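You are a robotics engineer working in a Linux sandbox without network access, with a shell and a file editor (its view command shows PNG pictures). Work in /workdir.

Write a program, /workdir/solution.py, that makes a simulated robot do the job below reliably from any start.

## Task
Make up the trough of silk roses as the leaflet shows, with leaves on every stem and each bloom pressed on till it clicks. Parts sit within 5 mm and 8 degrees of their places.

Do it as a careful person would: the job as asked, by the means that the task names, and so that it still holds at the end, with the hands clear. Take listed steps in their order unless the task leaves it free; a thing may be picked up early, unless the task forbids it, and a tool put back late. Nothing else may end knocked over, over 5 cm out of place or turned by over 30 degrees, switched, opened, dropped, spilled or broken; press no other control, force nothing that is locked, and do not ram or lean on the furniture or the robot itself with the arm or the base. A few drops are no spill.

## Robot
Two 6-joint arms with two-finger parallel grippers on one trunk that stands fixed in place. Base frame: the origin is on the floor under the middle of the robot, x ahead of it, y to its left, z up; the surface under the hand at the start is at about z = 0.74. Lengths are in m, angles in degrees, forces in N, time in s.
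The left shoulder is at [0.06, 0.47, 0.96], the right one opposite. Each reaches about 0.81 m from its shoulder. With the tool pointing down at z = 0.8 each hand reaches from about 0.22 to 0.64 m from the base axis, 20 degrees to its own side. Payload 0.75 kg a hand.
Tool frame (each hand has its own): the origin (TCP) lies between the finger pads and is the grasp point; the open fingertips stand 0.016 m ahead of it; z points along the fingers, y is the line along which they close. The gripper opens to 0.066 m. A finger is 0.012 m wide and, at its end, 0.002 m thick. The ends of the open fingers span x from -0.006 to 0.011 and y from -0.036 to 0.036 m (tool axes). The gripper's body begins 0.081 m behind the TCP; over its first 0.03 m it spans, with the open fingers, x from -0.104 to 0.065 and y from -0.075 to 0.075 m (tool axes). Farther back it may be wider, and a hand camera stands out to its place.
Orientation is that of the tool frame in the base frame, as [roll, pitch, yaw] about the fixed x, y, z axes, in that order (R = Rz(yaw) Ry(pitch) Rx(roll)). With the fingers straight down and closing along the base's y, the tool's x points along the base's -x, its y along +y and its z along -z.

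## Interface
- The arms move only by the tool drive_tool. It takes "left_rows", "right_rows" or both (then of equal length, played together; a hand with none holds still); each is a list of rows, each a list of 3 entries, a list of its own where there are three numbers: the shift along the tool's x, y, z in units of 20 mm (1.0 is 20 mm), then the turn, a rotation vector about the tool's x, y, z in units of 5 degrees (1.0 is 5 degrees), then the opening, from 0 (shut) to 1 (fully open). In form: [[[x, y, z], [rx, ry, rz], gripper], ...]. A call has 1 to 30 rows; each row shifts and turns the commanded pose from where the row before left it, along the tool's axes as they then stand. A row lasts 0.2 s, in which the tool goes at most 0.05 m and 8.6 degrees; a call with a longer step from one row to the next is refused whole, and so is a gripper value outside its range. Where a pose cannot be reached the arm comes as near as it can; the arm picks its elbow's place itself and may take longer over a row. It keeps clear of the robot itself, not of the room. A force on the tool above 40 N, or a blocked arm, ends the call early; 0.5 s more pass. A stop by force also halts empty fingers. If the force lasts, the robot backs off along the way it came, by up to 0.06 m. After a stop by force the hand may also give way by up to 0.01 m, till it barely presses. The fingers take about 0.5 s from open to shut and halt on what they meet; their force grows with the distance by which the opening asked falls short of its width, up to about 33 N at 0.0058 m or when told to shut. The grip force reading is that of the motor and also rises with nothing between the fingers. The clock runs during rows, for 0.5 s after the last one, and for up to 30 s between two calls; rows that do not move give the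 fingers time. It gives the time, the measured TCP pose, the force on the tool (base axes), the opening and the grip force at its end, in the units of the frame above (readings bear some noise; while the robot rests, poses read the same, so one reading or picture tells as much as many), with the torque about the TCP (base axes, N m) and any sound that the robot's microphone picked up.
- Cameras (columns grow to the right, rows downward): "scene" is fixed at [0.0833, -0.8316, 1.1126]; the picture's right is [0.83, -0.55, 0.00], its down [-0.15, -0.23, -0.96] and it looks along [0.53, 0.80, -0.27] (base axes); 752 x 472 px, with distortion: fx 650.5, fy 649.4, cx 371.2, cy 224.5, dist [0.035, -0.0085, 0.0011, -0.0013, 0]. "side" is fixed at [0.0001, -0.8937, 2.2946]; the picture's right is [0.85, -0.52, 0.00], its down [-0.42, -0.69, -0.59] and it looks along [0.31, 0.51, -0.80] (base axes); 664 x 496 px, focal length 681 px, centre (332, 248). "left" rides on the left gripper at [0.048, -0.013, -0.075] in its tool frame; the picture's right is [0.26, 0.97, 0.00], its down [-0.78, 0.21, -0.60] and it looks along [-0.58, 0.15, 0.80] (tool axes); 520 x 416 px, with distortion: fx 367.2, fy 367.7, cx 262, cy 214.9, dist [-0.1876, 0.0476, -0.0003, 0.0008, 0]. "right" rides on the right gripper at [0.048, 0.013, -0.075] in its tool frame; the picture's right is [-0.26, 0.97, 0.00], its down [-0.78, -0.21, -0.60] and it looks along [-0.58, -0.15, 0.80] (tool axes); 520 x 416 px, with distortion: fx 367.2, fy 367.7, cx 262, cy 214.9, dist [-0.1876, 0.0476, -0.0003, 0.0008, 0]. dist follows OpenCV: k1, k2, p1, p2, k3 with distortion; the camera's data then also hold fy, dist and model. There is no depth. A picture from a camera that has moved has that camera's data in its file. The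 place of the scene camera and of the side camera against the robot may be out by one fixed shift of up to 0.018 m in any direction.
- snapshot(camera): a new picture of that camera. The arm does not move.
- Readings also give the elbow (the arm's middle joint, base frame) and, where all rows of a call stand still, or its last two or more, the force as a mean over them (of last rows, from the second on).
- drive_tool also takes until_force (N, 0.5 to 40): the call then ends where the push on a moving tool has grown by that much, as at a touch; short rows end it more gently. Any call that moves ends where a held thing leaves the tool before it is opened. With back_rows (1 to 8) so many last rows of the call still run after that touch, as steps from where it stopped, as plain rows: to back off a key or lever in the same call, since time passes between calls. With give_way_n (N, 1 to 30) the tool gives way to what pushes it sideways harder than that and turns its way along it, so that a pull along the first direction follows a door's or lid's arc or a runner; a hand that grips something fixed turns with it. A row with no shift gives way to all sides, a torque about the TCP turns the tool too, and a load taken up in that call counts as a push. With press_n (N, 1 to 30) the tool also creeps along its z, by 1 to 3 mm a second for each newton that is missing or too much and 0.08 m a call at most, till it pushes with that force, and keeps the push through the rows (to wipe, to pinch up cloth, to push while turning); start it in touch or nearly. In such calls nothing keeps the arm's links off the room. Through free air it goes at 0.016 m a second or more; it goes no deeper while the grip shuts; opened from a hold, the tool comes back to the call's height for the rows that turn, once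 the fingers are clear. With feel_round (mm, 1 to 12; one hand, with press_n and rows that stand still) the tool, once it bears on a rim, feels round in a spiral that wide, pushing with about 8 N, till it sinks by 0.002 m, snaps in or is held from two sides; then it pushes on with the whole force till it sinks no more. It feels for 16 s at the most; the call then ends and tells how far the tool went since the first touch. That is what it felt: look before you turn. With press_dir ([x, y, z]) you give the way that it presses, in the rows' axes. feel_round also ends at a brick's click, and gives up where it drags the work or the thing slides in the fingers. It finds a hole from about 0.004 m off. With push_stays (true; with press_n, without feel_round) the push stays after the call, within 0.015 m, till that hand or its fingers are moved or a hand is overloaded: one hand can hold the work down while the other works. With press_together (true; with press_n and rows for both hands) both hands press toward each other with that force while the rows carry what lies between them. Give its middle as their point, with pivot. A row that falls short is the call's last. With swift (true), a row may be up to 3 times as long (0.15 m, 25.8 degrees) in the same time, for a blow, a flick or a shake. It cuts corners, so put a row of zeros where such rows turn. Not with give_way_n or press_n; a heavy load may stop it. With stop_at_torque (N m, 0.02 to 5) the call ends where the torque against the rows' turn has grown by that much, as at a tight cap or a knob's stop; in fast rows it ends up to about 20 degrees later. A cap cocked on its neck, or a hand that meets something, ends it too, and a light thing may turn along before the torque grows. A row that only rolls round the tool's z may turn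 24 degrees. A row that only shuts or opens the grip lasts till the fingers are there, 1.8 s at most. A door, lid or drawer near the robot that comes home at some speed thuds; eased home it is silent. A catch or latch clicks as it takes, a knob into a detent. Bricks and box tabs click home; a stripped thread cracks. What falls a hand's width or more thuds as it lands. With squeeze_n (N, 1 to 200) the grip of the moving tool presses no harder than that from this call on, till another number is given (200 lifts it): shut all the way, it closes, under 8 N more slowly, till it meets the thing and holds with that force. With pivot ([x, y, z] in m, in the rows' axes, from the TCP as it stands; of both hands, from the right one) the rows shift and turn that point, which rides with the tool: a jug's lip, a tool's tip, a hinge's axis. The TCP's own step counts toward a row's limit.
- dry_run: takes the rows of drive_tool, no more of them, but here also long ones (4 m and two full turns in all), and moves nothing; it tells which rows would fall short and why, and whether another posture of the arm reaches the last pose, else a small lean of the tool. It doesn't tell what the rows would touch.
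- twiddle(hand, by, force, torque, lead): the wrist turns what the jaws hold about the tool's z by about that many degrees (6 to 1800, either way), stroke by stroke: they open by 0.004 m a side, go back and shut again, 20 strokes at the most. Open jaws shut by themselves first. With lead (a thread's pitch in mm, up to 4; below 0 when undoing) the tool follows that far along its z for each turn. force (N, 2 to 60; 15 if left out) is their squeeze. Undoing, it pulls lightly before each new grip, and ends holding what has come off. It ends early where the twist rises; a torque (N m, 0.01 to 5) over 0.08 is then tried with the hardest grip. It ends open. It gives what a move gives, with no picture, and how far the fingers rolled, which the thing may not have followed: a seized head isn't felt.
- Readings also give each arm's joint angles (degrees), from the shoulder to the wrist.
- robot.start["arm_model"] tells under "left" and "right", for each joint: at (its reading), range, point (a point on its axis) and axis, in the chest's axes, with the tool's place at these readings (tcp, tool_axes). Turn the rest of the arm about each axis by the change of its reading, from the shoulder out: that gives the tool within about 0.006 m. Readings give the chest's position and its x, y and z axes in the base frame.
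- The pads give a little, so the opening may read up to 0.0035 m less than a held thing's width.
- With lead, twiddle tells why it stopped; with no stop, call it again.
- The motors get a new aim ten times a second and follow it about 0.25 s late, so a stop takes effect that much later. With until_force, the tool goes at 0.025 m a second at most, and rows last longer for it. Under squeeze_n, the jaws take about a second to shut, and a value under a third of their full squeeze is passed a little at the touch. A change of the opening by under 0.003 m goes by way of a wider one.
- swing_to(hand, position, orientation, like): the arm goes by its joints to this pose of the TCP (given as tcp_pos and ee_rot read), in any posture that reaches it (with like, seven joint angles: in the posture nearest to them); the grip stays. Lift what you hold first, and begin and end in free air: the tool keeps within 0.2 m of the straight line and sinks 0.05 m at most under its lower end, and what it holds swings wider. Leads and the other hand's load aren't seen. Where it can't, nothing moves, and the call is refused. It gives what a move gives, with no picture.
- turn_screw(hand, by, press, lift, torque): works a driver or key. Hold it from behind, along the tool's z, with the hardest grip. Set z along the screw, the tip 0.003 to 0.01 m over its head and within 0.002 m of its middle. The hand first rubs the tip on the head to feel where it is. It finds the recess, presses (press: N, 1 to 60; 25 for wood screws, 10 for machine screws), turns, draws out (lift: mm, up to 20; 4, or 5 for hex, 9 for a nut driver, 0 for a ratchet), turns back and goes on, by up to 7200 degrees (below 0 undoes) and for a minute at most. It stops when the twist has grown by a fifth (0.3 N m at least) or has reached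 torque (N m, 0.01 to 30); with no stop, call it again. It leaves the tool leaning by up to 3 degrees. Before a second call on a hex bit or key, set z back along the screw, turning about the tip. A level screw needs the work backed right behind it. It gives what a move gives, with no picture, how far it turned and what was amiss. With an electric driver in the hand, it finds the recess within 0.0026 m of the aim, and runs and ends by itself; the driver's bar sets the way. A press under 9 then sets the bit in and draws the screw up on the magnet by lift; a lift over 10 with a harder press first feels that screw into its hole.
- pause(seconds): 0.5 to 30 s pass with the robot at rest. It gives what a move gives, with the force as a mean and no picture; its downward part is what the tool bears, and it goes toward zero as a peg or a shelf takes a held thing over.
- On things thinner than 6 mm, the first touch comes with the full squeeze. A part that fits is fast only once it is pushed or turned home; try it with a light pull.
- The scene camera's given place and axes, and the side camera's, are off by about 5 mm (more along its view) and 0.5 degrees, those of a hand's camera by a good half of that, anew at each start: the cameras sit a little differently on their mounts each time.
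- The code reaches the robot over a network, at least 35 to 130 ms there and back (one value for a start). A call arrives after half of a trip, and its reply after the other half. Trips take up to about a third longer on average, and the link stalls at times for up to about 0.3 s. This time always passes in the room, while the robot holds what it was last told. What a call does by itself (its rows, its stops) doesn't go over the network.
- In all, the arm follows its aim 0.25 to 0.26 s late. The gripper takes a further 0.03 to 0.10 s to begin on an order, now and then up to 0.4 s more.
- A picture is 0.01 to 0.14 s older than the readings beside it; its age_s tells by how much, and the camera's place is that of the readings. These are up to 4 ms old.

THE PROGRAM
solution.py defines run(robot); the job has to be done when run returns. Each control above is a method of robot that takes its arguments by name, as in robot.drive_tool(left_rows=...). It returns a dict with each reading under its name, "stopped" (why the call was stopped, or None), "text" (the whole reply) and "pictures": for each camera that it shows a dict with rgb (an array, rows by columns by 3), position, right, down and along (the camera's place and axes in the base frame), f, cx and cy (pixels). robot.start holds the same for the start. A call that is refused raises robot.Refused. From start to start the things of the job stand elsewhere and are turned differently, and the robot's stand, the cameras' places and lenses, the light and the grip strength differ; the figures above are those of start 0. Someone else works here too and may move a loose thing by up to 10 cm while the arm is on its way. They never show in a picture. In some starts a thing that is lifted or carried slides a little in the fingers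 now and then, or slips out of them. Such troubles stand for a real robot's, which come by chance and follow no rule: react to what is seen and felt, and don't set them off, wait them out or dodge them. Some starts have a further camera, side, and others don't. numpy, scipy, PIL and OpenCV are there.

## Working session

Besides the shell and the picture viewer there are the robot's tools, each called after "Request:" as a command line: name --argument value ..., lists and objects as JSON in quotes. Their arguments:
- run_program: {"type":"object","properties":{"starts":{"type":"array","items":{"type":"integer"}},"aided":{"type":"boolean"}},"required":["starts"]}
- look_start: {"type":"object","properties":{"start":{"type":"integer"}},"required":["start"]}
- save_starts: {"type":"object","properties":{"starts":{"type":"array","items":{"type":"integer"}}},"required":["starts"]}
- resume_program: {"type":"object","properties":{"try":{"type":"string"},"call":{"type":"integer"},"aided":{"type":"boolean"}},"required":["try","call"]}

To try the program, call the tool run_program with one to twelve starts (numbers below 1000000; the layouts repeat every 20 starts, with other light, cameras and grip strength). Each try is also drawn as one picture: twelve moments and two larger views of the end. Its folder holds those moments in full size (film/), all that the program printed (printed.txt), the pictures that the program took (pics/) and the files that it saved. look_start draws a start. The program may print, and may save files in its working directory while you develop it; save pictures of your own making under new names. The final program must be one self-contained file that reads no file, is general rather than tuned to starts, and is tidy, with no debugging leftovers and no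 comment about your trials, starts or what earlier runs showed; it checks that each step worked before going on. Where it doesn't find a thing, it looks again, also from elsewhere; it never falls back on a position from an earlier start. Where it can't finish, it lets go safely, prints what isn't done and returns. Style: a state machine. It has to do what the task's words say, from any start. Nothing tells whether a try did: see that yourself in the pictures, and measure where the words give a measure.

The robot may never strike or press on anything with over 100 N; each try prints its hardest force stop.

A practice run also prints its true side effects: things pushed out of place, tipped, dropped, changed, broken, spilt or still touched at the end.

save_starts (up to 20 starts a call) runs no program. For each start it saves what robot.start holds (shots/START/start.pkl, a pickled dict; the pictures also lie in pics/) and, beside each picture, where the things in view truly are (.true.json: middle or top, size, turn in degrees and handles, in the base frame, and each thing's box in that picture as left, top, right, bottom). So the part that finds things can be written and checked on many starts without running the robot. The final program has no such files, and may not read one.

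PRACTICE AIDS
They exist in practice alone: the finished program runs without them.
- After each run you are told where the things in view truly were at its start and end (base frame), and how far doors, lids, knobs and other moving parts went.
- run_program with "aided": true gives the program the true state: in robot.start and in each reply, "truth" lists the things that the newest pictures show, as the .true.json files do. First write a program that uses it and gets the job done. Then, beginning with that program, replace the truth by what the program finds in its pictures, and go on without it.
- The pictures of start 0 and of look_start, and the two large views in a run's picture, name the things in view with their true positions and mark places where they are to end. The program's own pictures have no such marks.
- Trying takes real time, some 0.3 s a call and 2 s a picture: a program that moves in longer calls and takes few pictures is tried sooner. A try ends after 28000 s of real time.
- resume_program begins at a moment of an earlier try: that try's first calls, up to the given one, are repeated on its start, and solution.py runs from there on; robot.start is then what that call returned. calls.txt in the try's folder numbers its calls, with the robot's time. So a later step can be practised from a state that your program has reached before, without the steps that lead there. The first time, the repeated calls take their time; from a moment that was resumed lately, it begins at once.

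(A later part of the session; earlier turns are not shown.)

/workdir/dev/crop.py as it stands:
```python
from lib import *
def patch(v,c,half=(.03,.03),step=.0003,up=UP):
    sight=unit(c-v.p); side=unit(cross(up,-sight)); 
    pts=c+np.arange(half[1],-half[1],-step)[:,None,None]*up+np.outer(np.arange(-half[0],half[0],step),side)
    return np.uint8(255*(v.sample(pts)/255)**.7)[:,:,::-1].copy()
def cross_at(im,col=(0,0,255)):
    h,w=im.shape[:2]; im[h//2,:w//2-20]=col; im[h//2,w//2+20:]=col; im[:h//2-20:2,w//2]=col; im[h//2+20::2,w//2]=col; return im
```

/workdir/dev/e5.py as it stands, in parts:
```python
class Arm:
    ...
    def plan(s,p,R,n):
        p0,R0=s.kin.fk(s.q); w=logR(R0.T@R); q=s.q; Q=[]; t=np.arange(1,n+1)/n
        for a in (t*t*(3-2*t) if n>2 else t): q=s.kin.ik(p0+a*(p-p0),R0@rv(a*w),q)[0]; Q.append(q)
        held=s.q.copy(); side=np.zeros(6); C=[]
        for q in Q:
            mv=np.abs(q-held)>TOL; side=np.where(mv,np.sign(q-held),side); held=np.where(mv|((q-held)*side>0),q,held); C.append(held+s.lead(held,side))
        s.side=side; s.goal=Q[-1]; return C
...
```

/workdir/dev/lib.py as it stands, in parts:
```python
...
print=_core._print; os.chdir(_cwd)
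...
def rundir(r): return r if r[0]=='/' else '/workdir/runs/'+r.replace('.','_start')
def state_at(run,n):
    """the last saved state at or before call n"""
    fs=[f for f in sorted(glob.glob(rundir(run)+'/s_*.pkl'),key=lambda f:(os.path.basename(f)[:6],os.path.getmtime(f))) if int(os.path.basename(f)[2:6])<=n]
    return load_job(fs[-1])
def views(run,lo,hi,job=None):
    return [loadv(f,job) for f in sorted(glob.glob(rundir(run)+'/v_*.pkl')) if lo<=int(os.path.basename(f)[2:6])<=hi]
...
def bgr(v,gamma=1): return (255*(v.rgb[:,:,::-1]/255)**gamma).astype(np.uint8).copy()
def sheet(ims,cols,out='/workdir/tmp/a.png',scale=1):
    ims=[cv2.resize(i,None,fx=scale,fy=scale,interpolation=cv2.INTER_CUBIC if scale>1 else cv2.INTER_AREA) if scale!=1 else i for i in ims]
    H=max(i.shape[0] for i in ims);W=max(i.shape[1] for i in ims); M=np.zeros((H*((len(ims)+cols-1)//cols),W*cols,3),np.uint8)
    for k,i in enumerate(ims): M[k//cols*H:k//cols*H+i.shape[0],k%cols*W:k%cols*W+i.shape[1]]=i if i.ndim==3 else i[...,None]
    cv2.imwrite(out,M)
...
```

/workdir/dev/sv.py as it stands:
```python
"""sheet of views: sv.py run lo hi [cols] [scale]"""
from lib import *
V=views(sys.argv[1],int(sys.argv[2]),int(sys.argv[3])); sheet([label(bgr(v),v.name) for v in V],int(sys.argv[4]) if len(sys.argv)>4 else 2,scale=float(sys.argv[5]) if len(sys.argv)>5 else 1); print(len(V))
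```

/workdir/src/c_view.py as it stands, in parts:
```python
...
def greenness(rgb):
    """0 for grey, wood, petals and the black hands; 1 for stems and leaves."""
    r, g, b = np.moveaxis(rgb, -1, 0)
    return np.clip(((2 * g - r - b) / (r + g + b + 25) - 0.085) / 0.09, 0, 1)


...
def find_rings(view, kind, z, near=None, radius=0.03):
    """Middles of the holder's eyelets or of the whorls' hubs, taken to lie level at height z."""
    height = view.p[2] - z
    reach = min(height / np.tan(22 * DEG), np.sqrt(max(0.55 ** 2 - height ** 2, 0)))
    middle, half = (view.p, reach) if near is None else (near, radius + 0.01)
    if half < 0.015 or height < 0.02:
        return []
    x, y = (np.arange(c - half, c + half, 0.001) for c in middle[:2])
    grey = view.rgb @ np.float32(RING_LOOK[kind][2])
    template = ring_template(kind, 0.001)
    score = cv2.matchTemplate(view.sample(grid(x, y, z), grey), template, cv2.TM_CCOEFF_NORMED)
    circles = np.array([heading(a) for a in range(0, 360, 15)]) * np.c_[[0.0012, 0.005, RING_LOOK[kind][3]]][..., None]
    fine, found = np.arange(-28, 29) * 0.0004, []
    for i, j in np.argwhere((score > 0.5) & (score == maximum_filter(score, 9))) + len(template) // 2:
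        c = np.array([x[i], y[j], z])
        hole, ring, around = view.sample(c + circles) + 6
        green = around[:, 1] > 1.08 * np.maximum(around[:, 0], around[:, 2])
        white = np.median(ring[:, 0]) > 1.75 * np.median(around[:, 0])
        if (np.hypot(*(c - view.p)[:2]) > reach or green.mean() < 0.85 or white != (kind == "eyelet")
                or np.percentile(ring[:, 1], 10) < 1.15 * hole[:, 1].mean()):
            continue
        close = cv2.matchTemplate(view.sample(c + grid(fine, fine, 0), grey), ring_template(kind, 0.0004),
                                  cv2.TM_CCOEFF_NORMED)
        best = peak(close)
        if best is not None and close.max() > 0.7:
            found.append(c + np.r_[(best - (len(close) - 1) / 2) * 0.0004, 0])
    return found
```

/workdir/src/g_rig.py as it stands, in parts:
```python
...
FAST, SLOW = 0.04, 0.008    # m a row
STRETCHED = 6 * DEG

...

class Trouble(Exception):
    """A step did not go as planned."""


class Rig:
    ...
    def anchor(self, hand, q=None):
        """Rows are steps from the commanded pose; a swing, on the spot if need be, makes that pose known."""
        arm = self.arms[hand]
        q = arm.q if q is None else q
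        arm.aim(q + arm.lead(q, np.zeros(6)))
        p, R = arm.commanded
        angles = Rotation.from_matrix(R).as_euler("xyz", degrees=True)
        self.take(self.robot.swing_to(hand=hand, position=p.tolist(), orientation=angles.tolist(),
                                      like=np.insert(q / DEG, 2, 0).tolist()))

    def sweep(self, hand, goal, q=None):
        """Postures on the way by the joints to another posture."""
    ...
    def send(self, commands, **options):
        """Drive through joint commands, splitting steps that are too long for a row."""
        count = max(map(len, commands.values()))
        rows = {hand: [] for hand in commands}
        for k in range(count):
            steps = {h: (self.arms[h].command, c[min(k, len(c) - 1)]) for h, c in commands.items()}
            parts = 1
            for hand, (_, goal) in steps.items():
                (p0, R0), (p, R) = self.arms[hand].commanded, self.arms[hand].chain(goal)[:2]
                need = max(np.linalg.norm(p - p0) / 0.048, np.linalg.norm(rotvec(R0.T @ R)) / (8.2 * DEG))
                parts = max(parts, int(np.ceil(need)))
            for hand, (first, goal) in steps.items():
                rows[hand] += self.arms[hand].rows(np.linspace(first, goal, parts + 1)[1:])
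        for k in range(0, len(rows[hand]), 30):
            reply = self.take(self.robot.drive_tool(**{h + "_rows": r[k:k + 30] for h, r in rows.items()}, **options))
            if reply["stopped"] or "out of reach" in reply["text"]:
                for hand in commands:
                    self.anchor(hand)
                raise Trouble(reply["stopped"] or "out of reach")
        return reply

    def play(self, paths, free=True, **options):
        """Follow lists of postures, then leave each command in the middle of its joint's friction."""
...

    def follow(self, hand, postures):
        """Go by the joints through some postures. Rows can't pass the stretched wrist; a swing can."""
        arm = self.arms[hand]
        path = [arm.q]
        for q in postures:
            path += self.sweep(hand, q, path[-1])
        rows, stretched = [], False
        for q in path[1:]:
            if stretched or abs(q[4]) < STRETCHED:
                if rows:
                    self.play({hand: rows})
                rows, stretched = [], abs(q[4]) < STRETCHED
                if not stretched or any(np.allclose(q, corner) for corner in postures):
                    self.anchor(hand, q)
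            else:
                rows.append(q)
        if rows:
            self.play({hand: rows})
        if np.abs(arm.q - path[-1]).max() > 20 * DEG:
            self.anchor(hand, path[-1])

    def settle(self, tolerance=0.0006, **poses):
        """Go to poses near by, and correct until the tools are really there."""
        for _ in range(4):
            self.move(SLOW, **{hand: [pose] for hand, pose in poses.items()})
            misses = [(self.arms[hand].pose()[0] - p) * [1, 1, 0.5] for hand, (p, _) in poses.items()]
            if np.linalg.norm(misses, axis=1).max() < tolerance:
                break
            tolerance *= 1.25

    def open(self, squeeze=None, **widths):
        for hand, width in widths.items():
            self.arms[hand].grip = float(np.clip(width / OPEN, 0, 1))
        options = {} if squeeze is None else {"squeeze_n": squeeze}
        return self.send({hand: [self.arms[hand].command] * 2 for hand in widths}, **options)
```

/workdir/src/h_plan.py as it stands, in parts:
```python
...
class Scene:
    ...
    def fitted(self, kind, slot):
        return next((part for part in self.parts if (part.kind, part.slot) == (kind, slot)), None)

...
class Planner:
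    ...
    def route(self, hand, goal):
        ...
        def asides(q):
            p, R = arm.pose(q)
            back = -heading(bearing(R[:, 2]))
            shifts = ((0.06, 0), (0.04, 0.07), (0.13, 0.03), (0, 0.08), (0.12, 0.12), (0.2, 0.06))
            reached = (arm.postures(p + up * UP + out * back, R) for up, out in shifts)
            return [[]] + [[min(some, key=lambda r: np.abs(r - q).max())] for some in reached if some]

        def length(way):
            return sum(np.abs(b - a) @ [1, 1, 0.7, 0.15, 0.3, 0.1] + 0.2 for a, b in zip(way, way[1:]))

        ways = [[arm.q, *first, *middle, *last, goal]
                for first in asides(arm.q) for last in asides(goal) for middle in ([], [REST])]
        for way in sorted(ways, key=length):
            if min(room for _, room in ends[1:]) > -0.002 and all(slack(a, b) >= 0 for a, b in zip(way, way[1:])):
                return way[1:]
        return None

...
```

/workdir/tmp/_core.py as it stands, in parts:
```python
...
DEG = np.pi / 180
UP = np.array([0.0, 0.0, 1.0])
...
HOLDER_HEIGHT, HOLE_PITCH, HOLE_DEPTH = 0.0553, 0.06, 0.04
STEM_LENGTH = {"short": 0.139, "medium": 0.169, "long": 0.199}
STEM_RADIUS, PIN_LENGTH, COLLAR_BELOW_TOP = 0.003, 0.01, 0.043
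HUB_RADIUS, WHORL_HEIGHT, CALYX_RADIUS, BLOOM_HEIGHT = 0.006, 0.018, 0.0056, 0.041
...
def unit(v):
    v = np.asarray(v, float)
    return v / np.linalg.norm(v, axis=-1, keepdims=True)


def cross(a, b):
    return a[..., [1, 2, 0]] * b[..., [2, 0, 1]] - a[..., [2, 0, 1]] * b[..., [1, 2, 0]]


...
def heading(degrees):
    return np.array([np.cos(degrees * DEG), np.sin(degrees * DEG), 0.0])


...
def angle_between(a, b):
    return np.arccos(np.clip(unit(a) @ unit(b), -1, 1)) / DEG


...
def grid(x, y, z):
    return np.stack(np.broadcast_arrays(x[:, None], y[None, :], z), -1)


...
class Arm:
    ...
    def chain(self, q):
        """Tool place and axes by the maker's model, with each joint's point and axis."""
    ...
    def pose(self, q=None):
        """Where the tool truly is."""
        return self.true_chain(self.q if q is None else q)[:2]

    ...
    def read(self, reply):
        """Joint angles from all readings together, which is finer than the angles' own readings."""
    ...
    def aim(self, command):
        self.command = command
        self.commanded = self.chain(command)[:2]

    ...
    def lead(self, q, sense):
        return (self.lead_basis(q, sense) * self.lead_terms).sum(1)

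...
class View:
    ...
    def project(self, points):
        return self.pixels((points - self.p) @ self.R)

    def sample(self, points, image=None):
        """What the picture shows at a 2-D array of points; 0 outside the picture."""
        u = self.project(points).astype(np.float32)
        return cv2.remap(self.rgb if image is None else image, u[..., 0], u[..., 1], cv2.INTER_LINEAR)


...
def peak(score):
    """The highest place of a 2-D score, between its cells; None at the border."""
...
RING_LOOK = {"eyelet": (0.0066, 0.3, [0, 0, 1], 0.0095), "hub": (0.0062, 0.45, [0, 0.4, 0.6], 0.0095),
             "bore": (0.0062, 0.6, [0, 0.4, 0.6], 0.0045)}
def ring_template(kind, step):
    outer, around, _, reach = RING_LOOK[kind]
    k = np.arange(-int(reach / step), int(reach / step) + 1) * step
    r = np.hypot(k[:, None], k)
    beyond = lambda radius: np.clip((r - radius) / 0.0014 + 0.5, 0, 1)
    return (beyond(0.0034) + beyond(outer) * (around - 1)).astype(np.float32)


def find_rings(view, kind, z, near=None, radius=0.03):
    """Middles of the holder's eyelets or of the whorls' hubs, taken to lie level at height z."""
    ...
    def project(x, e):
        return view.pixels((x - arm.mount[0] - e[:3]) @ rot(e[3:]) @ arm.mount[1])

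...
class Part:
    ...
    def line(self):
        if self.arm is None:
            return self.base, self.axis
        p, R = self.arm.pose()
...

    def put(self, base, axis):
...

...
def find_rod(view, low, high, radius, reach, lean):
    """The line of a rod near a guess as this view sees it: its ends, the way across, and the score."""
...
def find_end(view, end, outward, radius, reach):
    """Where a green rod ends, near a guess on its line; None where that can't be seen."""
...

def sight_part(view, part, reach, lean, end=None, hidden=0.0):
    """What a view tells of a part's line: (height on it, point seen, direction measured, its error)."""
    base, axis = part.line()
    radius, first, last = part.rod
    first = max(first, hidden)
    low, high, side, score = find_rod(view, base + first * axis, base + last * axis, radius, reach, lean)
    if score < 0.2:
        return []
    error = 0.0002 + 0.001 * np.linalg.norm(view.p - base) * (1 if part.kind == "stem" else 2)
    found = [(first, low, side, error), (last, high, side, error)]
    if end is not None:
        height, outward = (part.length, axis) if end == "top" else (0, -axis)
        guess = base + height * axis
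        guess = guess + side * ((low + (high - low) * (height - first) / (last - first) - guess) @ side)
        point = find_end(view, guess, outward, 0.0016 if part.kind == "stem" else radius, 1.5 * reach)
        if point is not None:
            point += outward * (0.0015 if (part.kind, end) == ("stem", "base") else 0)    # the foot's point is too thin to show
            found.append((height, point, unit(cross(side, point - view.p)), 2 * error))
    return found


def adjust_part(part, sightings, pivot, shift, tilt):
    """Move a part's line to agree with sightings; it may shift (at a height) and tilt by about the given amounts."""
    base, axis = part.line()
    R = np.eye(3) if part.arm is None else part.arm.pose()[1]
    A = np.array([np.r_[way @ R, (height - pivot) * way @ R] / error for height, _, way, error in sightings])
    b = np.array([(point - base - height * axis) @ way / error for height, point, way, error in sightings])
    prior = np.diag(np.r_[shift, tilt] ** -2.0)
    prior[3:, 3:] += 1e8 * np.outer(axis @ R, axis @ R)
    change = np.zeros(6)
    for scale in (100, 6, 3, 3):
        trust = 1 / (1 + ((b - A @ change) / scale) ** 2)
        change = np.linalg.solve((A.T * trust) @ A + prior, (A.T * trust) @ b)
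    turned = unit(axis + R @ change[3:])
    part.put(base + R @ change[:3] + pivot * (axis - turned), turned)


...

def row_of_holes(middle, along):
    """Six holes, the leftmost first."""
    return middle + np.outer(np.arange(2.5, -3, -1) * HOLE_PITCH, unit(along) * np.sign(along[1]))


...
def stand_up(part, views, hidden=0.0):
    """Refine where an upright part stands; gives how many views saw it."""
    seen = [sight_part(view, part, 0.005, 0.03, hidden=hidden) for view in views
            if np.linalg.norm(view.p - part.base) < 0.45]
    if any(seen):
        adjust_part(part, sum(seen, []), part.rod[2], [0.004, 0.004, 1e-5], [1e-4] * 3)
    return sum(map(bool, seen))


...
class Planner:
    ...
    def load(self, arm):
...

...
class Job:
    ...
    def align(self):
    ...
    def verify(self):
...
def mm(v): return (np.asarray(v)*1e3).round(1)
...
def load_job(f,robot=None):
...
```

```bash
cd /workdir/dev; cat > d2.py <<'E'
from lib import *
from crop import *
ims=[]
for run,n in (('018.13',371),('017.2',251)):
    job=state_at(run,n); v=views(run,n-3,n+3,job)[-1]; part=job.plan.what[0]; print(v.name,part,part.base)
    c=part.base+WHORL_HEIGHT*UP
    print('elev',np.arcsin(unit(v.p-c)[2])/DEG,'dist',np.linalg.norm(v.p-c),v.project(c), find_rings(v,'bore',c[2],c,.01))
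    k=np.arange(-60,61)*.0004; im=v.sample(c+grid(k,k,0)); ims+= [bgr(v),cv2.resize(np.uint8(255*(im/255)**.6)[:,:,::-1],None,fx=3.4,fy=3.4)]
    grey=v.rgb@np.float32([0,.4,.6]); s=cv2.matchTemplate(v.sample(c+grid(k,k,0),grey),ring_template('bore',.0004),cv2.TM_CCOEFF_NORMED); print(s.max(),np.unravel_index(s.argmax(),s.shape),s.shape)
    c2=c+np.r_[(np.array(np.unravel_index(s.argmax(),s.shape))-(len(s)-1)/2)*.0004,0]
    circles = np.array([heading(a) for a in range(0, 360, 15)]) * np.c_[[0.0012, 0.005, 0.0045]][..., None]
    hole,ring,around=v.sample(c2+circles)+6; print(hole.mean(0),ring.mean(0),np.percentile(ring[:,1],10),around.mean(0),(around[:, 1] > 1.08 * np.maximum(around[:, 0], around[:, 2])).mean())
sheet(ims,2)
E
python d2.py
```

```text
0371_pick_left leaf whorl [0.4701 0.2554 0.749 ]
elev 29.827369954344896 dist 0.1602317264492377 [276.762   58.7681] []
0.9723898 (np.int64(48), np.int64(48)) (99, 99)
[21.6619 29.6321 13.9567] [ 96.4807 115.4309  61.7303] 113.59316 [ 91.0202 112.5532  60.6207] 1.0Traceback (most recent call last):
  File "/workdir/dev/d2.py", line 5, in <module>
    job=state_at(run,n); v=views(run,n-3,n+3,job)[-1]; part=job.plan.what[0]; print(v.name,part,part.base)
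  File "/workdir/dev/lib.py", line 19, in state_at
    return load_job(fs[-1])
  File "/workdir/tmp/_core.py", line 1630, in load_job
    u=_U(open(f,'rb')); u.robot=robot; return u.load()
                                              ~~~~~~^^
TypeError: Grip.__new__() missing 1 required positional argument: 'play'
```

View /workdir/tmp/a.png

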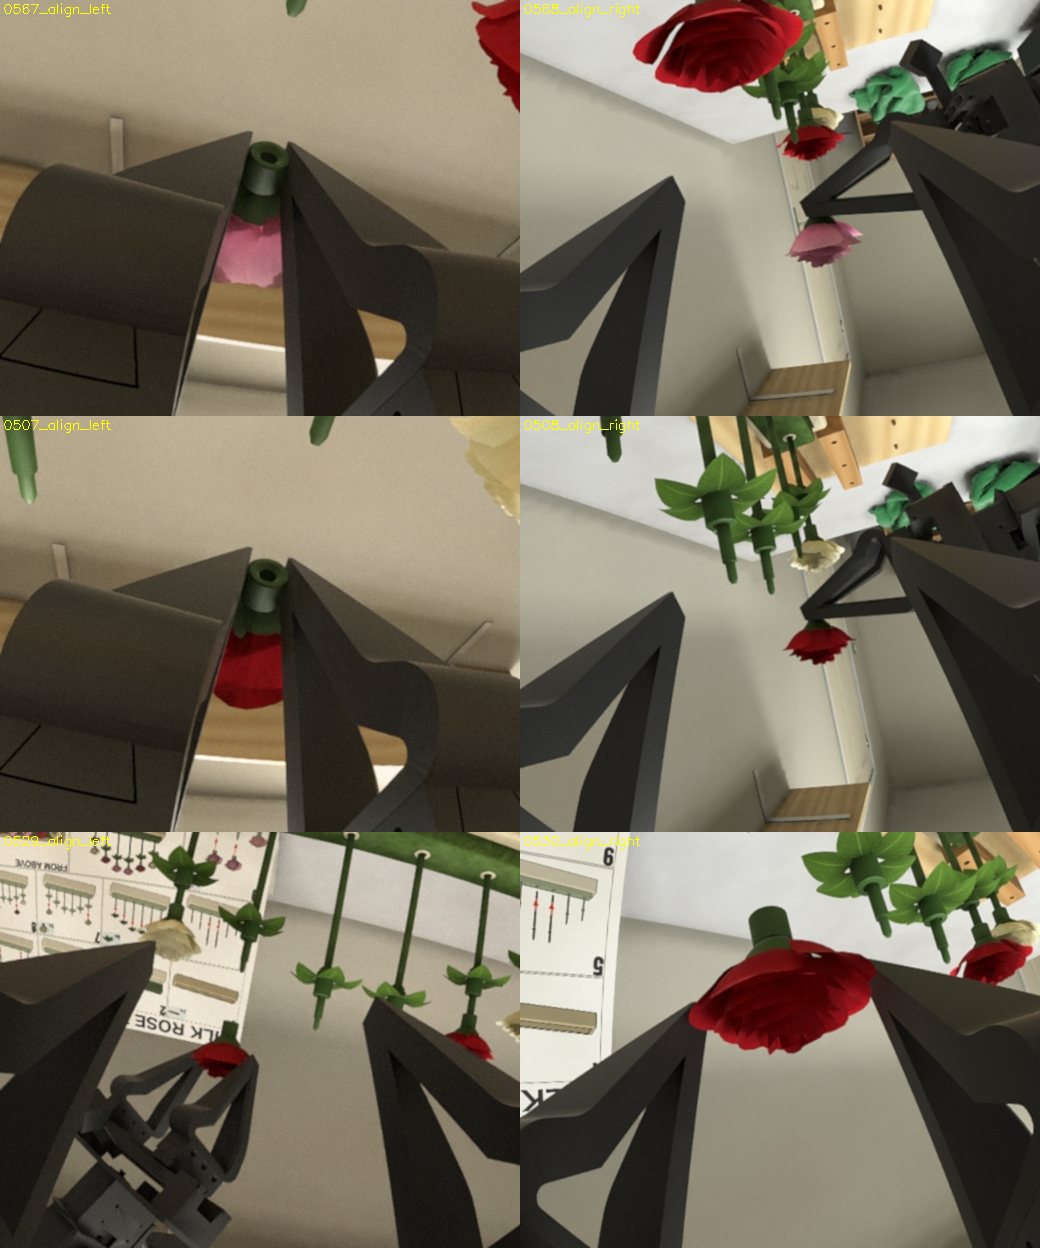

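```bash
cd /workdir/dev; cat > d2.py <<'E'
from lib import *
run,n='018.13',371
job=state_at(run,n); view=views(run,n-3,n+3,job)[-1]; part=job.plan.what[0]; near=part.base; z=near[2]+WHORL_HEIGHT; kind='bore'
half=.02
x, y = (np.arange(c - half, c + half, 0.001) for c in near[:2])
grey = view.rgb @ np.float32(RING_LOOK[kind][2]); template = ring_template(kind, 0.001)
score = cv2.matchTemplate(view.sample(grid(x, y, z), grey), template, cv2.TM_CCOEFF_NORMED); print(score.max())
circles = np.array([heading(a) for a in range(0, 360, 15)]) * np.c_[[0.0012, 0.005, RING_LOOK[kind][3]]][..., None]
fine=np.arange(-28, 29) * 0.0004
for i, j in np.argwhere((score > 0.5) & (score == maximum_filter(score, 9))) + len(template) // 2:
    c = np.array([x[i], y[j], z]); hole, ring, around = view.sample(c + circles) + 6
    green = around[:, 1] > 1.08 * np.maximum(around[:, 0], around[:, 2]); print(mm(c-near),green.mean(),np.median(ring[:, 0])/np.median(around[:, 0]),np.percentile(ring[:, 1], 10)/hole[:, 1].mean())
    close = cv2.matchTemplate(view.sample(c + grid(fine, fine, 0), grey), ring_template(kind, 0.0004), cv2.TM_CCOEFF_NORMED); print(peak(close),close.max(),np.unravel_index(close.argmax(),close.shape))
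print(find_rings(view,'bore',z,near,.01))
E
python d2.py; tail -6 ../runs/018_start13/log.txt | cut -c1-200; ls ../runs/018_start13 | grep v_ | tail -3
```

```text
0.89075536
[ 0. -1. 18.] 0.8333333333333334 1.0287533 3.6629195
[15.7567 18.2019] 0.9737612 (np.int64(16), np.int64(18))
[  8. -10.  18.] 0.0 0.9993125 0.99106
[16.8914 17.1361] 0.5174709 (np.int64(17), np.int64(17))
[11. 14. 18.] 0.0 1.0018533 0.99787545
[18.0159 29.7679] 0.71933573 (np.int64(18), np.int64(30))
[]
365 verify->choose t=685 cpu 0.1 top off [-5.3  3.  -0.3] true-est [ 0.4  0.6 -0.9] tilt 2/2.2 | true-est [ 0.1  0.6 -0.4] tilt 2/2.2
367 choose->pick t=685 cpu 0.3 ('whorl', 'leaf', 2) cost 3.0 from [0.47  0.255] left dip 42 spin -8 pass False q [ 39.  17. 134.  65. -26. -38.]
PRINT pick: the leaf whorl isn't where it was
367 pick->recover t=692 cpu 0.1 
371 recover->None t=692 cpu 0.0 
END left 8 t 691.9 wall 1320
v_0366_verify_left.pkl
v_0367_verify_right.pkl
v_0371_pick_left.pkl
```

```bash
cd /workdir/dev; grep -n "" ../runs/018_start7/log.txt | sed -n '/^[0-9]*:38[0-9] /,/^[0-9]*:43[0-9] /p' | cut -d: -f2- | cut -c1-190; python sv.py 018.7 395 406 2
```

```text
380 choose->pick t=677 cpu 0.2 ('whorl', 'leaf', 3) cost 3.6 from [ 0.44  -0.385] right dip 42 spin -17 pass False q [ 36.  12. 144.  77. -37. -35.]
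380 pick->approach t=695 cpu 0.2 w 0.0117 hold [ 0.3  0.  -0.2] dip 42.1 
389 approach->align t=705 cpu 0.3 spin 41 [ 32.  30.  69.  41.  42. -58.] [41. 42. 42. -1. 49. -1.]
393 align->press t=712 cpu 0.1 w 0.0116 hold [ 0.3  0.  -0.2] dip 42.1 true-est [ 1.5  0.4 -0.5] tilt 2/1.3
399 press->align t=717 cpu 0.0 w 0.0116 hold [ 0.3  0.  -0.2] dip 42.1  depth [ -1.7   0.1 -33.5]
401 align->press t=724 cpu 0.1 w 0.0116 hold [ 0.3  0.  -0.2] dip 42.1 true-est [ 1.7  0.8 -1.2] tilt 2/1.3
407 press->align t=729 cpu 0.0 w 0.0116 hold [ 0.3  0.  -0.2] dip 42.1  depth [ -0.   -0.7 -35.8]
409 align->press t=736 cpu 0.1 w 0.0116 hold [ 0.3  0.  -0.2] dip 42.1 true-est [ 1.5  0.8 -0.3] tilt 2/1.6
415 press->align t=740 cpu 0.0 w 0.0116 hold [ 0.3  0.  -0.2] dip 42.1  depth [  0.5  -0.4 -34.8]
417 align->press t=746 cpu 0.1 w 0.0116 hold [ 0.3  0.  -0.2] dip 42.1 true-est [ 1.1  0.4 -0.2] tilt 2/1.2
422 press->release t=753 cpu 0.1 w 0.0116 hold [ 0.3  0.  -0.2] dip 42.1  depth [ 2.5  0.4 41. ]
425 release->verify t=760 cpu 0.0 
429 verify->choose t=760 cpu 0.1 top off [ 5.7 -4.3 -1. ] true-est [-0.6 -0.6  0.3] tilt 2/2.0 | true-est [-0.5 -1.2  0.8] tilt 2/2.0
431 choose->pick t=760 cpu 0.9 ('bloom', 'cream', 0) cost 7.2 from [ 0.534 -0.312] right dip 50 spin 68 pass True q [   1.   29.  104.   55.   46. -108.]
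3
```

View /workdir/tmp/a.png

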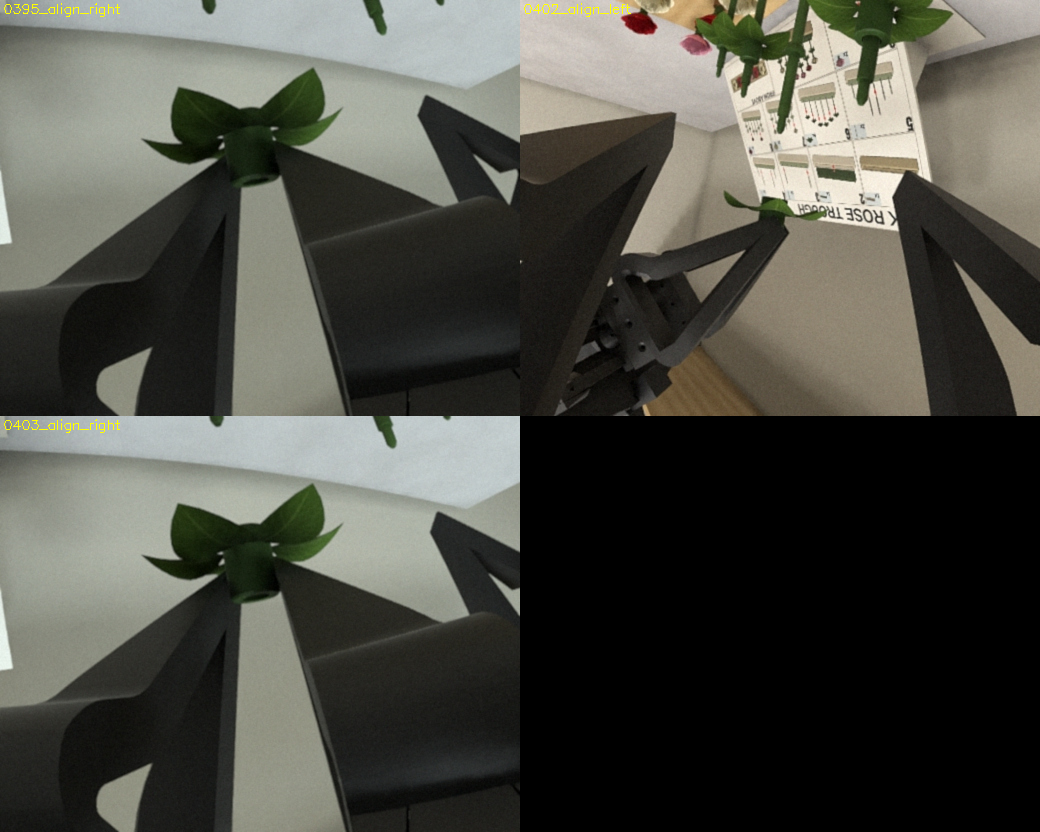

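```bash
cd /workdir; cp -r src tmp/src_018; python - <<'E'
import re
def sub(f,a,b,n=1):
    s=open(f).read(); assert s.count(a)>=1,(f,a); open(f,'w').write(s.replace(a,b) if n==0 else s.replace(a,b,n))
# rings: colour tests by greenness
sub('src/c_view.py','''        green = around[:, 1] > 1.08 * np.maximum(around[:, 0], around[:, 2])
''','')
sub('src/c_view.py','green.mean() < 0.85','greenness(around - 6).mean() < 0.8')
# crossing
sub('src/g_rig.py','''class Trouble(Exception):''','''def corners(way):
    """The postures of a way by the joints, with a short leg of its own wherever the wrist passes its stretched pose."""
    found = [way[0]]
    for a, b in zip(way, way[1:]):
        if a[4] * b[4] < 0:
            middle = a + (b - a) * a[4] / (a[4] - b[4])
            found += [np.r_[middle[:4], np.sign(q[4]) * STRETCHED, middle[5]] for q in (a, b)]
        found.append(b)
    return found


class Trouble(Exception):''')
s=open('src/g_rig.py').read()
a=s.index('    def follow('); b=s.index('    def settle(')
s=s[:a]+'''    def follow(self, hand, way):
        """Go by the joints through the corners of a way. Rows can't pass the stretched wrist; a swing can."""
        path = []
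        for a, b in zip(way, way[1:]):
            if a[4] * b[4] > 0:
                path += self.sweep(hand, b, a)
            else:
                if path:
                    self.play({hand: path})
                path = []
                self.anchor(hand, b)
        self.play({hand: path})
        if np.abs(self.arms[hand].q - way[-1]).max() > 20 * DEG:
            self.anchor(hand, way[-1])

'''+s[b:]
s=s.replace('''        arm.aim(q + arm.lead(q, np.zeros(6)))
        p, R = arm.commanded
''','''        command = q + arm.lead(q, np.zeros(6))
        p, R = arm.chain(command)[:2]
''').replace('''like=np.insert(q / DEG, 2, 0).tolist()))
''','''like=np.insert(q / DEG, 2, 0).tolist()))
        arm.aim(command)
''').replace('''                for hand in commands:
                    self.anchor(hand)
''','''                for hand in commands:
                    self.arms[hand].aim(self.arms[hand].q)
''').replace('STRETCHED = 6 * DEG','STRETCHED = 7 * DEG')
open('src/g_rig.py','w').write(s)
sub('src/h_plan.py','''            return [[]] + [[min(some, key=lambda r: np.abs(r - q).max())] for some in reached if some]''',
'''            nearest = (min(some, key=lambda r: np.abs(r - q).max()) for some in reached if some)
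            return [[]] + [[r] for r in nearest if abs(r[4]) > STRETCHED]''')
sub('src/h_plan.py','''ways = [[arm.q, *first, *middle, *last, goal]
''','''ways = [corners([arm.q, *first, *middle, *last, goal])
''')
sub('src/h_plan.py','return way[1:]','return way')
E
cd dev; cat > d3.py <<'E'
from lib import *
from crop import *
job=state_at('018.6',507); V=views('018.6',507,508,job); ims=[]
for v,slot in((V[0],2),(V[1],2),(V[1],3)):
    s=job.scene.fitted('stem',slot); top=s.base+s.length*s.axis
    im=patch(v,top-.015*UP,(.012,.035),.0001); 
    for k in range(-20,50,5): im[350-150+k*10,:8]=(0,0,255) if k%10==0 else (255,0,0)
    im[:8,::10]=(0,0,255); ims.append(im)
job=state_at('018.6',542); V=views('018.6',542,543,job)
for v in V:
    s=job.scene.fitted('stem',4); top=s.base+s.length*s.axis
    im=patch(v,top-.015*UP,(.012,.035),.0001)
    for k in range(-20,50,5): im[350-150+k*10,:8]=(0,0,255) if k%10==0 else (255,0,0)
    ims.append(im)
sheet(ims,5)
E
python d3.py
```

```text
(no output)
```

View /workdir/tmp/a.png

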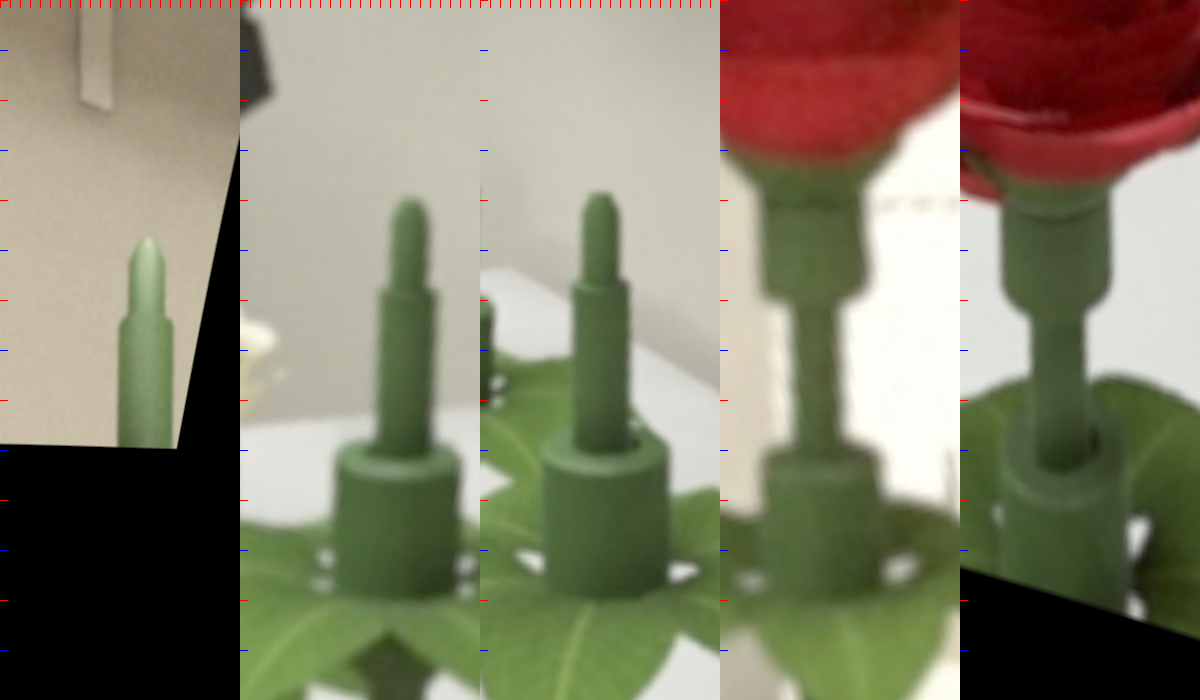

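```bash
cd /workdir/dev; cat > d4.py <<'E'
from lib import *
for run in sys.argv[1:]:
  H={}
  for f in sorted(glob.glob(rundir(run)+'/v_*.pkl')):
    d=pickle.load(open(f,'rb')); T=d['truth']; T=T.get('things',[]) if isinstance(T,dict) else T
    for t in T:
        c=np.array(t['centre']); kind=t['name'].split()[-1]
        if kind in('whorl','bloom','stem') and abs(c[0]-.58)<.012 and abs(c[1]-.01)<.165:
            slot=int(round((.16-c[1])/.06)); z={'stem':.853,'whorl':.889,'bloom':.935}[kind]+min(slot,5-slot)*(.015 if kind=='stem' else .03)
            if abs(c[2]-z)<.004:
                e=(int(round((c[0]-.58)*1e3)),int(round((c[1]-.16+.06*slot)*1e3)),int(round((c[2]-z)*1e3)),t['tilt']); L=H.setdefault((slot,kind),[])
                if not L or L[-1][1]!=e: L.append((d['call'],e))
  print(run)
  for k in sorted(H):
    if k[1]!='stem': print(k,' '.join(f'{n}:{e[0]},{e[1]},{e[2]}/{e[3]}' for n,e in H[k]))
E
python d4.py 018.6 018.7 018.8
```

```text
018.6
(0, 'whorl') 287:2,0,0/0 302:1,0,0/0 458:1,1,0/0 482:1,-3,0/2
(1, 'bloom') 516:3,0,0/2 529:3,-1,0/2
(1, 'whorl') 341:1,0,0/0 356:2,0,0/0 369:1,0,0/0 516:3,0,0/2 542:3,-1,0/2
(2, 'whorl') 398:1,0,0/1 412:0,0,0/0 458:-1,1,0/0 482:4,-4,0/2 516:3,-4,0/2
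(3, 'whorl') 421:1,-1,0/0 433:1,0,0/0 482:2,0,0/0 516:1,-1,0/0
(4, 'whorl') 369:1,-1,0/0 458:1,0,0/0 482:2,-1,0/0 516:1,-1,0/0 542:2,2,0/1
(5, 'bloom') 482:-1,3,0/2 529:-1,4,0/2 542:-1,3,0/2
(5, 'whorl') 314:0,-2,0/1 329:0,-1,0/0 458:0,0,0/0 482:0,2,0/2 516:-1,2,0/2
018.7
(0, 'whorl') 276:-1,4,0/2 468:1,1,0/1 489:1,-1,0/2 524:3,-1,0/2 551:4,-4,0/2
(1, 'bloom') 524:-1,-3,0/2 551:0,-6,0/2
(1, 'whorl') 327:-1,2,0/1 489:-2,2,0/1 524:0,-2,0/2 551:1,-5,0/2
(2, 'whorl') 379:-1,4,0/2 489:-2,4,0/2 551:-1,-3,0/1
(3, 'whorl') 430:6,-3,0/2 489:5,-3,0/2 551:6,-6,0/2
(4, 'whorl') 353:4,4,0/2 489:3,4,0/2 551:-2,2,0/2
(5, 'bloom') 489:1,4,0/1 551:6,2,0/2
(5, 'whorl') 301:4,4,0/2 489:0,3,0/1 551:4,1,0/2
018.8
(0, 'whorl') 285:-1,0,0/0 460:1,0,0/2 524:1,-1,0/2
(1, 'bloom') 524:-5,-2,0/2 550:-5,-3,0/2
(1, 'whorl') 338:-4,-2,0/1 460:-4,-1,0/1 524:-4,-1,0/2 563:-4,-2,0/2
(2, 'whorl') 398:-6,-3,0/2 460:-6,-2,0/2
(3, 'whorl') 426:-5,5,0/2 487:-6,6,0/2
(4, 'whorl') 370:-1,1,0/0 385:-1,2,0/0 524:0,4,0/1 550:0,-1,0/1
(5, 'bloom') 487:-1,2,0/0 524:-1,3,0/0 550:-1,3,0/1
(5, 'whorl') 312:-3,3,0/2 487:-2,2,0/0 524:-2,3,0/0 550:-2,3,0/1
```

```bash
cd /workdir; python - <<'E'
def sub(f,a,b):
    s=open(f).read(); assert s.count(a)==1,(f,a,s.count(a)); open(f,'w').write(s.replace(a,b))
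s=open('src/e_find.py').read()
a=s.index('def sight_part('); b=s.index('def adjust_part(')
s=s[:a]+'''def sight_part(view, part, rod, reach, lean, end=None):
    """What a view of one rod of a part tells of its line: (height on it, point seen, direction measured, its error)."""
    base, axis = part.line()
    radius, first, last = rod
    low, high, side, score = find_rod(view, base + first * axis, base + last * axis, radius, reach, lean)
    if score < (0.2 if last - first > 0.03 else 0.3):
        return []
    error = 0.0002 + 0.001 * np.linalg.norm(view.p - base) * (1 if radius <= STEM_RADIUS else 2)
    found = [(first, low, side, error), (last, high, side, error)]
    if end is not None:
        height, outward = (part.length, axis) if end == "top" else (0, -axis)
        guess = base + height * axis
        guess = guess + side * ((low + (high - low) * np.clip((height - first) / (last - first), 0, 1) - guess) @ side)
        point = find_end(view, guess, outward, 0.0016 if part.kind == "stem" else radius, 0.008)
        if point is not None:
            point += outward * (0.0015 if (part.kind, end) == ("stem", "base") else 0)    # the foot's point is too thin to show
            found.append((height, point, unit(cross(side, point - view.p)), 2 * error))
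    return found


'''+s[b:]
s=s.replace('''    seen = [sight_part(view, part, 0.005, 0.03, hidden=hidden) for view in views
            if np.linalg.norm(view.p - part.base) < 0.45]''','''    rod = (part.rod[0], max(part.rod[1], hidden), part.rod[2])
    seen = [sight_part(view, part, rod, 0.005, 0.03) for view in views if np.linalg.norm(view.p - part.base) < 0.45]''')
s=s.replace('''def row_of_holes(''','''def sight_rose(stem, hole, views, crowned):
    """Measure how a stem leans in its hole; gives how many views showed its upper end, or the bloom's calyx there."""
    top = stem.length
    head = (CALYX_RADIUS, top - PIN_LENGTH, top) if crowned else (PIN_RADIUS, top - 0.009, top - 0.002)
    rods = [(STEM_RADIUS, HOLE_DEPTH + 0.003, top - 0.05), (STEM_RADIUS, top - 0.024, top - 0.011), head]
    stem.put(hole - HOLE_DEPTH * UP, UP)
    for reach, lean in ((0.01, 0.045), (0.0025, 0.015)):
        seen = [[sight_part(view, stem, rod, reach, lean, "top" if rod is head and not crowned else None) for rod in rods]
                for view in views]
        stem.put(hole - HOLE_DEPTH * UP, UP)
        if not any(map(any, seen)):
            return 0
        adjust_part(stem, [sight for some in seen for rod in some for sight in rod], HOLE_DEPTH / 2, [0.0007, 0.0007, 0.001], [0.025] * 3)
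    return sum(bool(neck or head) for _, neck, head in seen)


def row_of_holes(''')
open('src/e_find.py','w').write(s)
sub('src/a_geom.py','STEM_RADIUS, PIN_LENGTH, COLLAR_BELOW_TOP = 0.003, 0.01, 0.043','STEM_RADIUS, PIN_RADIUS, PIN_LENGTH, COLLAR_BELOW_TOP = 0.003, 0.0018, 0.01, 0.043')
E
cd dev; cat > d5.py <<'E'
from lib import *
import _core as C
def tru(d):
    T=d['truth']; return T.get('things',[]) if isinstance(T,dict) else T
rows=[]
for run in sys.argv[1:]:
  fs=sorted(glob.glob(rundir(run)+'/s_*align.pkl')+glob.glob(rundir(run)+'/s_*verify.pkl'))
  for f in fs:
    n=int(os.path.basename(f)[2:6]); st=os.path.basename(f)[7:-4]; job=load_job(f); kind,_,slot=job.steps[0]
    if st=='align' and kind=='stem': continue
    V=[v for v in views(run,n+1,n+6,job) if st in v.name][:2]
    stem=job.scene.fitted('stem',slot); old=stem.base+stem.axis*(stem.length-.034); crowned=(st=='verify' and kind=='bloom')
    k=sight_rose(stem,job.scene.holes[slot],V,crowned)
    on='whorl' if (kind=='bloom' or (kind=='whorl' and st=='verify')) else 'stem'
    c=stem.base+stem.axis*(stem.length-.034 if on=='whorl' else stem.length/2)
    L=[np.array(t['centre'])-c for v in V for t in tru(v.d) if t['name'].endswith(on)]; L=[d for d in L if np.linalg.norm(d)<.012]
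    e=L[-1] if L else np.full(3,np.nan)
    rows.append((st+kind,k,*e))
    if k<1 or np.hypot(*e[:2])>.0018: print(run,n,st,kind,slot,'views',k,'err',mm(e),'lean',round(angle_between(stem.axis,UP),1))
for key in sorted({r[0] for r in rows}):
    A=np.array([r[1:] for r in rows if r[0]==key]); print(key,len(A),'views',np.bincount(A[:,0].astype(int),minlength=3),'mean',mm(np.nanmean(A[:,1:],0)),'sd',mm(np.nanstd(A[:,1:],0)))
E
python d5.py 018.6 018.7 018.8 018.13
```

```text
018.6 528 align bloom 4 views 1 err [ 1.9 -0.6  0.2] lean 1.2
018.7 393 align whorl 3 views 1 err [ 1.  -3.  -0.5] lean 1.2
018.7 401 align whorl 3 views 1 err [ 0.9 -3.1 -0.5] lean 1.3
018.7 409 align whorl 3 views 1 err [ 0.9 -2.7 -0.6] lean 1.1
018.7 417 align whorl 3 views 1 err [ 0.9 -2.8 -0.5] lean 1.1
018.8 337 verify whorl 1 views 2 err [-2.2  0.3  0.7] lean 1.6
018.8 384 align whorl 2 views 1 err [-0.4  2.  -0.1] lean 1.5
018.8 397 verify whorl 2 views 2 err [-2.5  1.2  0.7] lean 2.3
018.8 425 verify whorl 3 views 2 err [-1.1  1.4  0.9] lean 1.7
018.8 474 align bloom 5 views 1 err [-1.7  0.8  1. ] lean 1.4
018.8 486 verify bloom 5 views 1 err [-2.   1.1  0.1] lean 0.2
018.8 523 verify bloom 1 views 2 err [-2.4  1.   0.2] lean 1.5
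018.8 576 align bloom 2 views 1 err [-2.   0.3  1.1] lean 1.8
018.13 203 verify stem 4 views 2 err [ 1.8 -1.2  0.2] lean 0.4
alignbloom 15 views [0 7 8] mean [-0.4 -0.   0.6] sd [1.  0.7 0.4]
alignwhorl 25 views [ 0 20  5] mean [-0.  -0.3 -0.2] sd [0.6 1.4 0.4]
verifybloom 12 views [ 0  1 11] mean [-0.4  0.2 -0.3] sd [1.1 0.7 0.5]
verifystem 24 views [ 0  0 24] mean [-0.2  0.  -0.1] sd [0.6 0.6 0.5]
verifywhorl 22 views [ 0  0 22] mean [-0.3 -0.2  0.3] sd [0.9 0.8 0.4]
```

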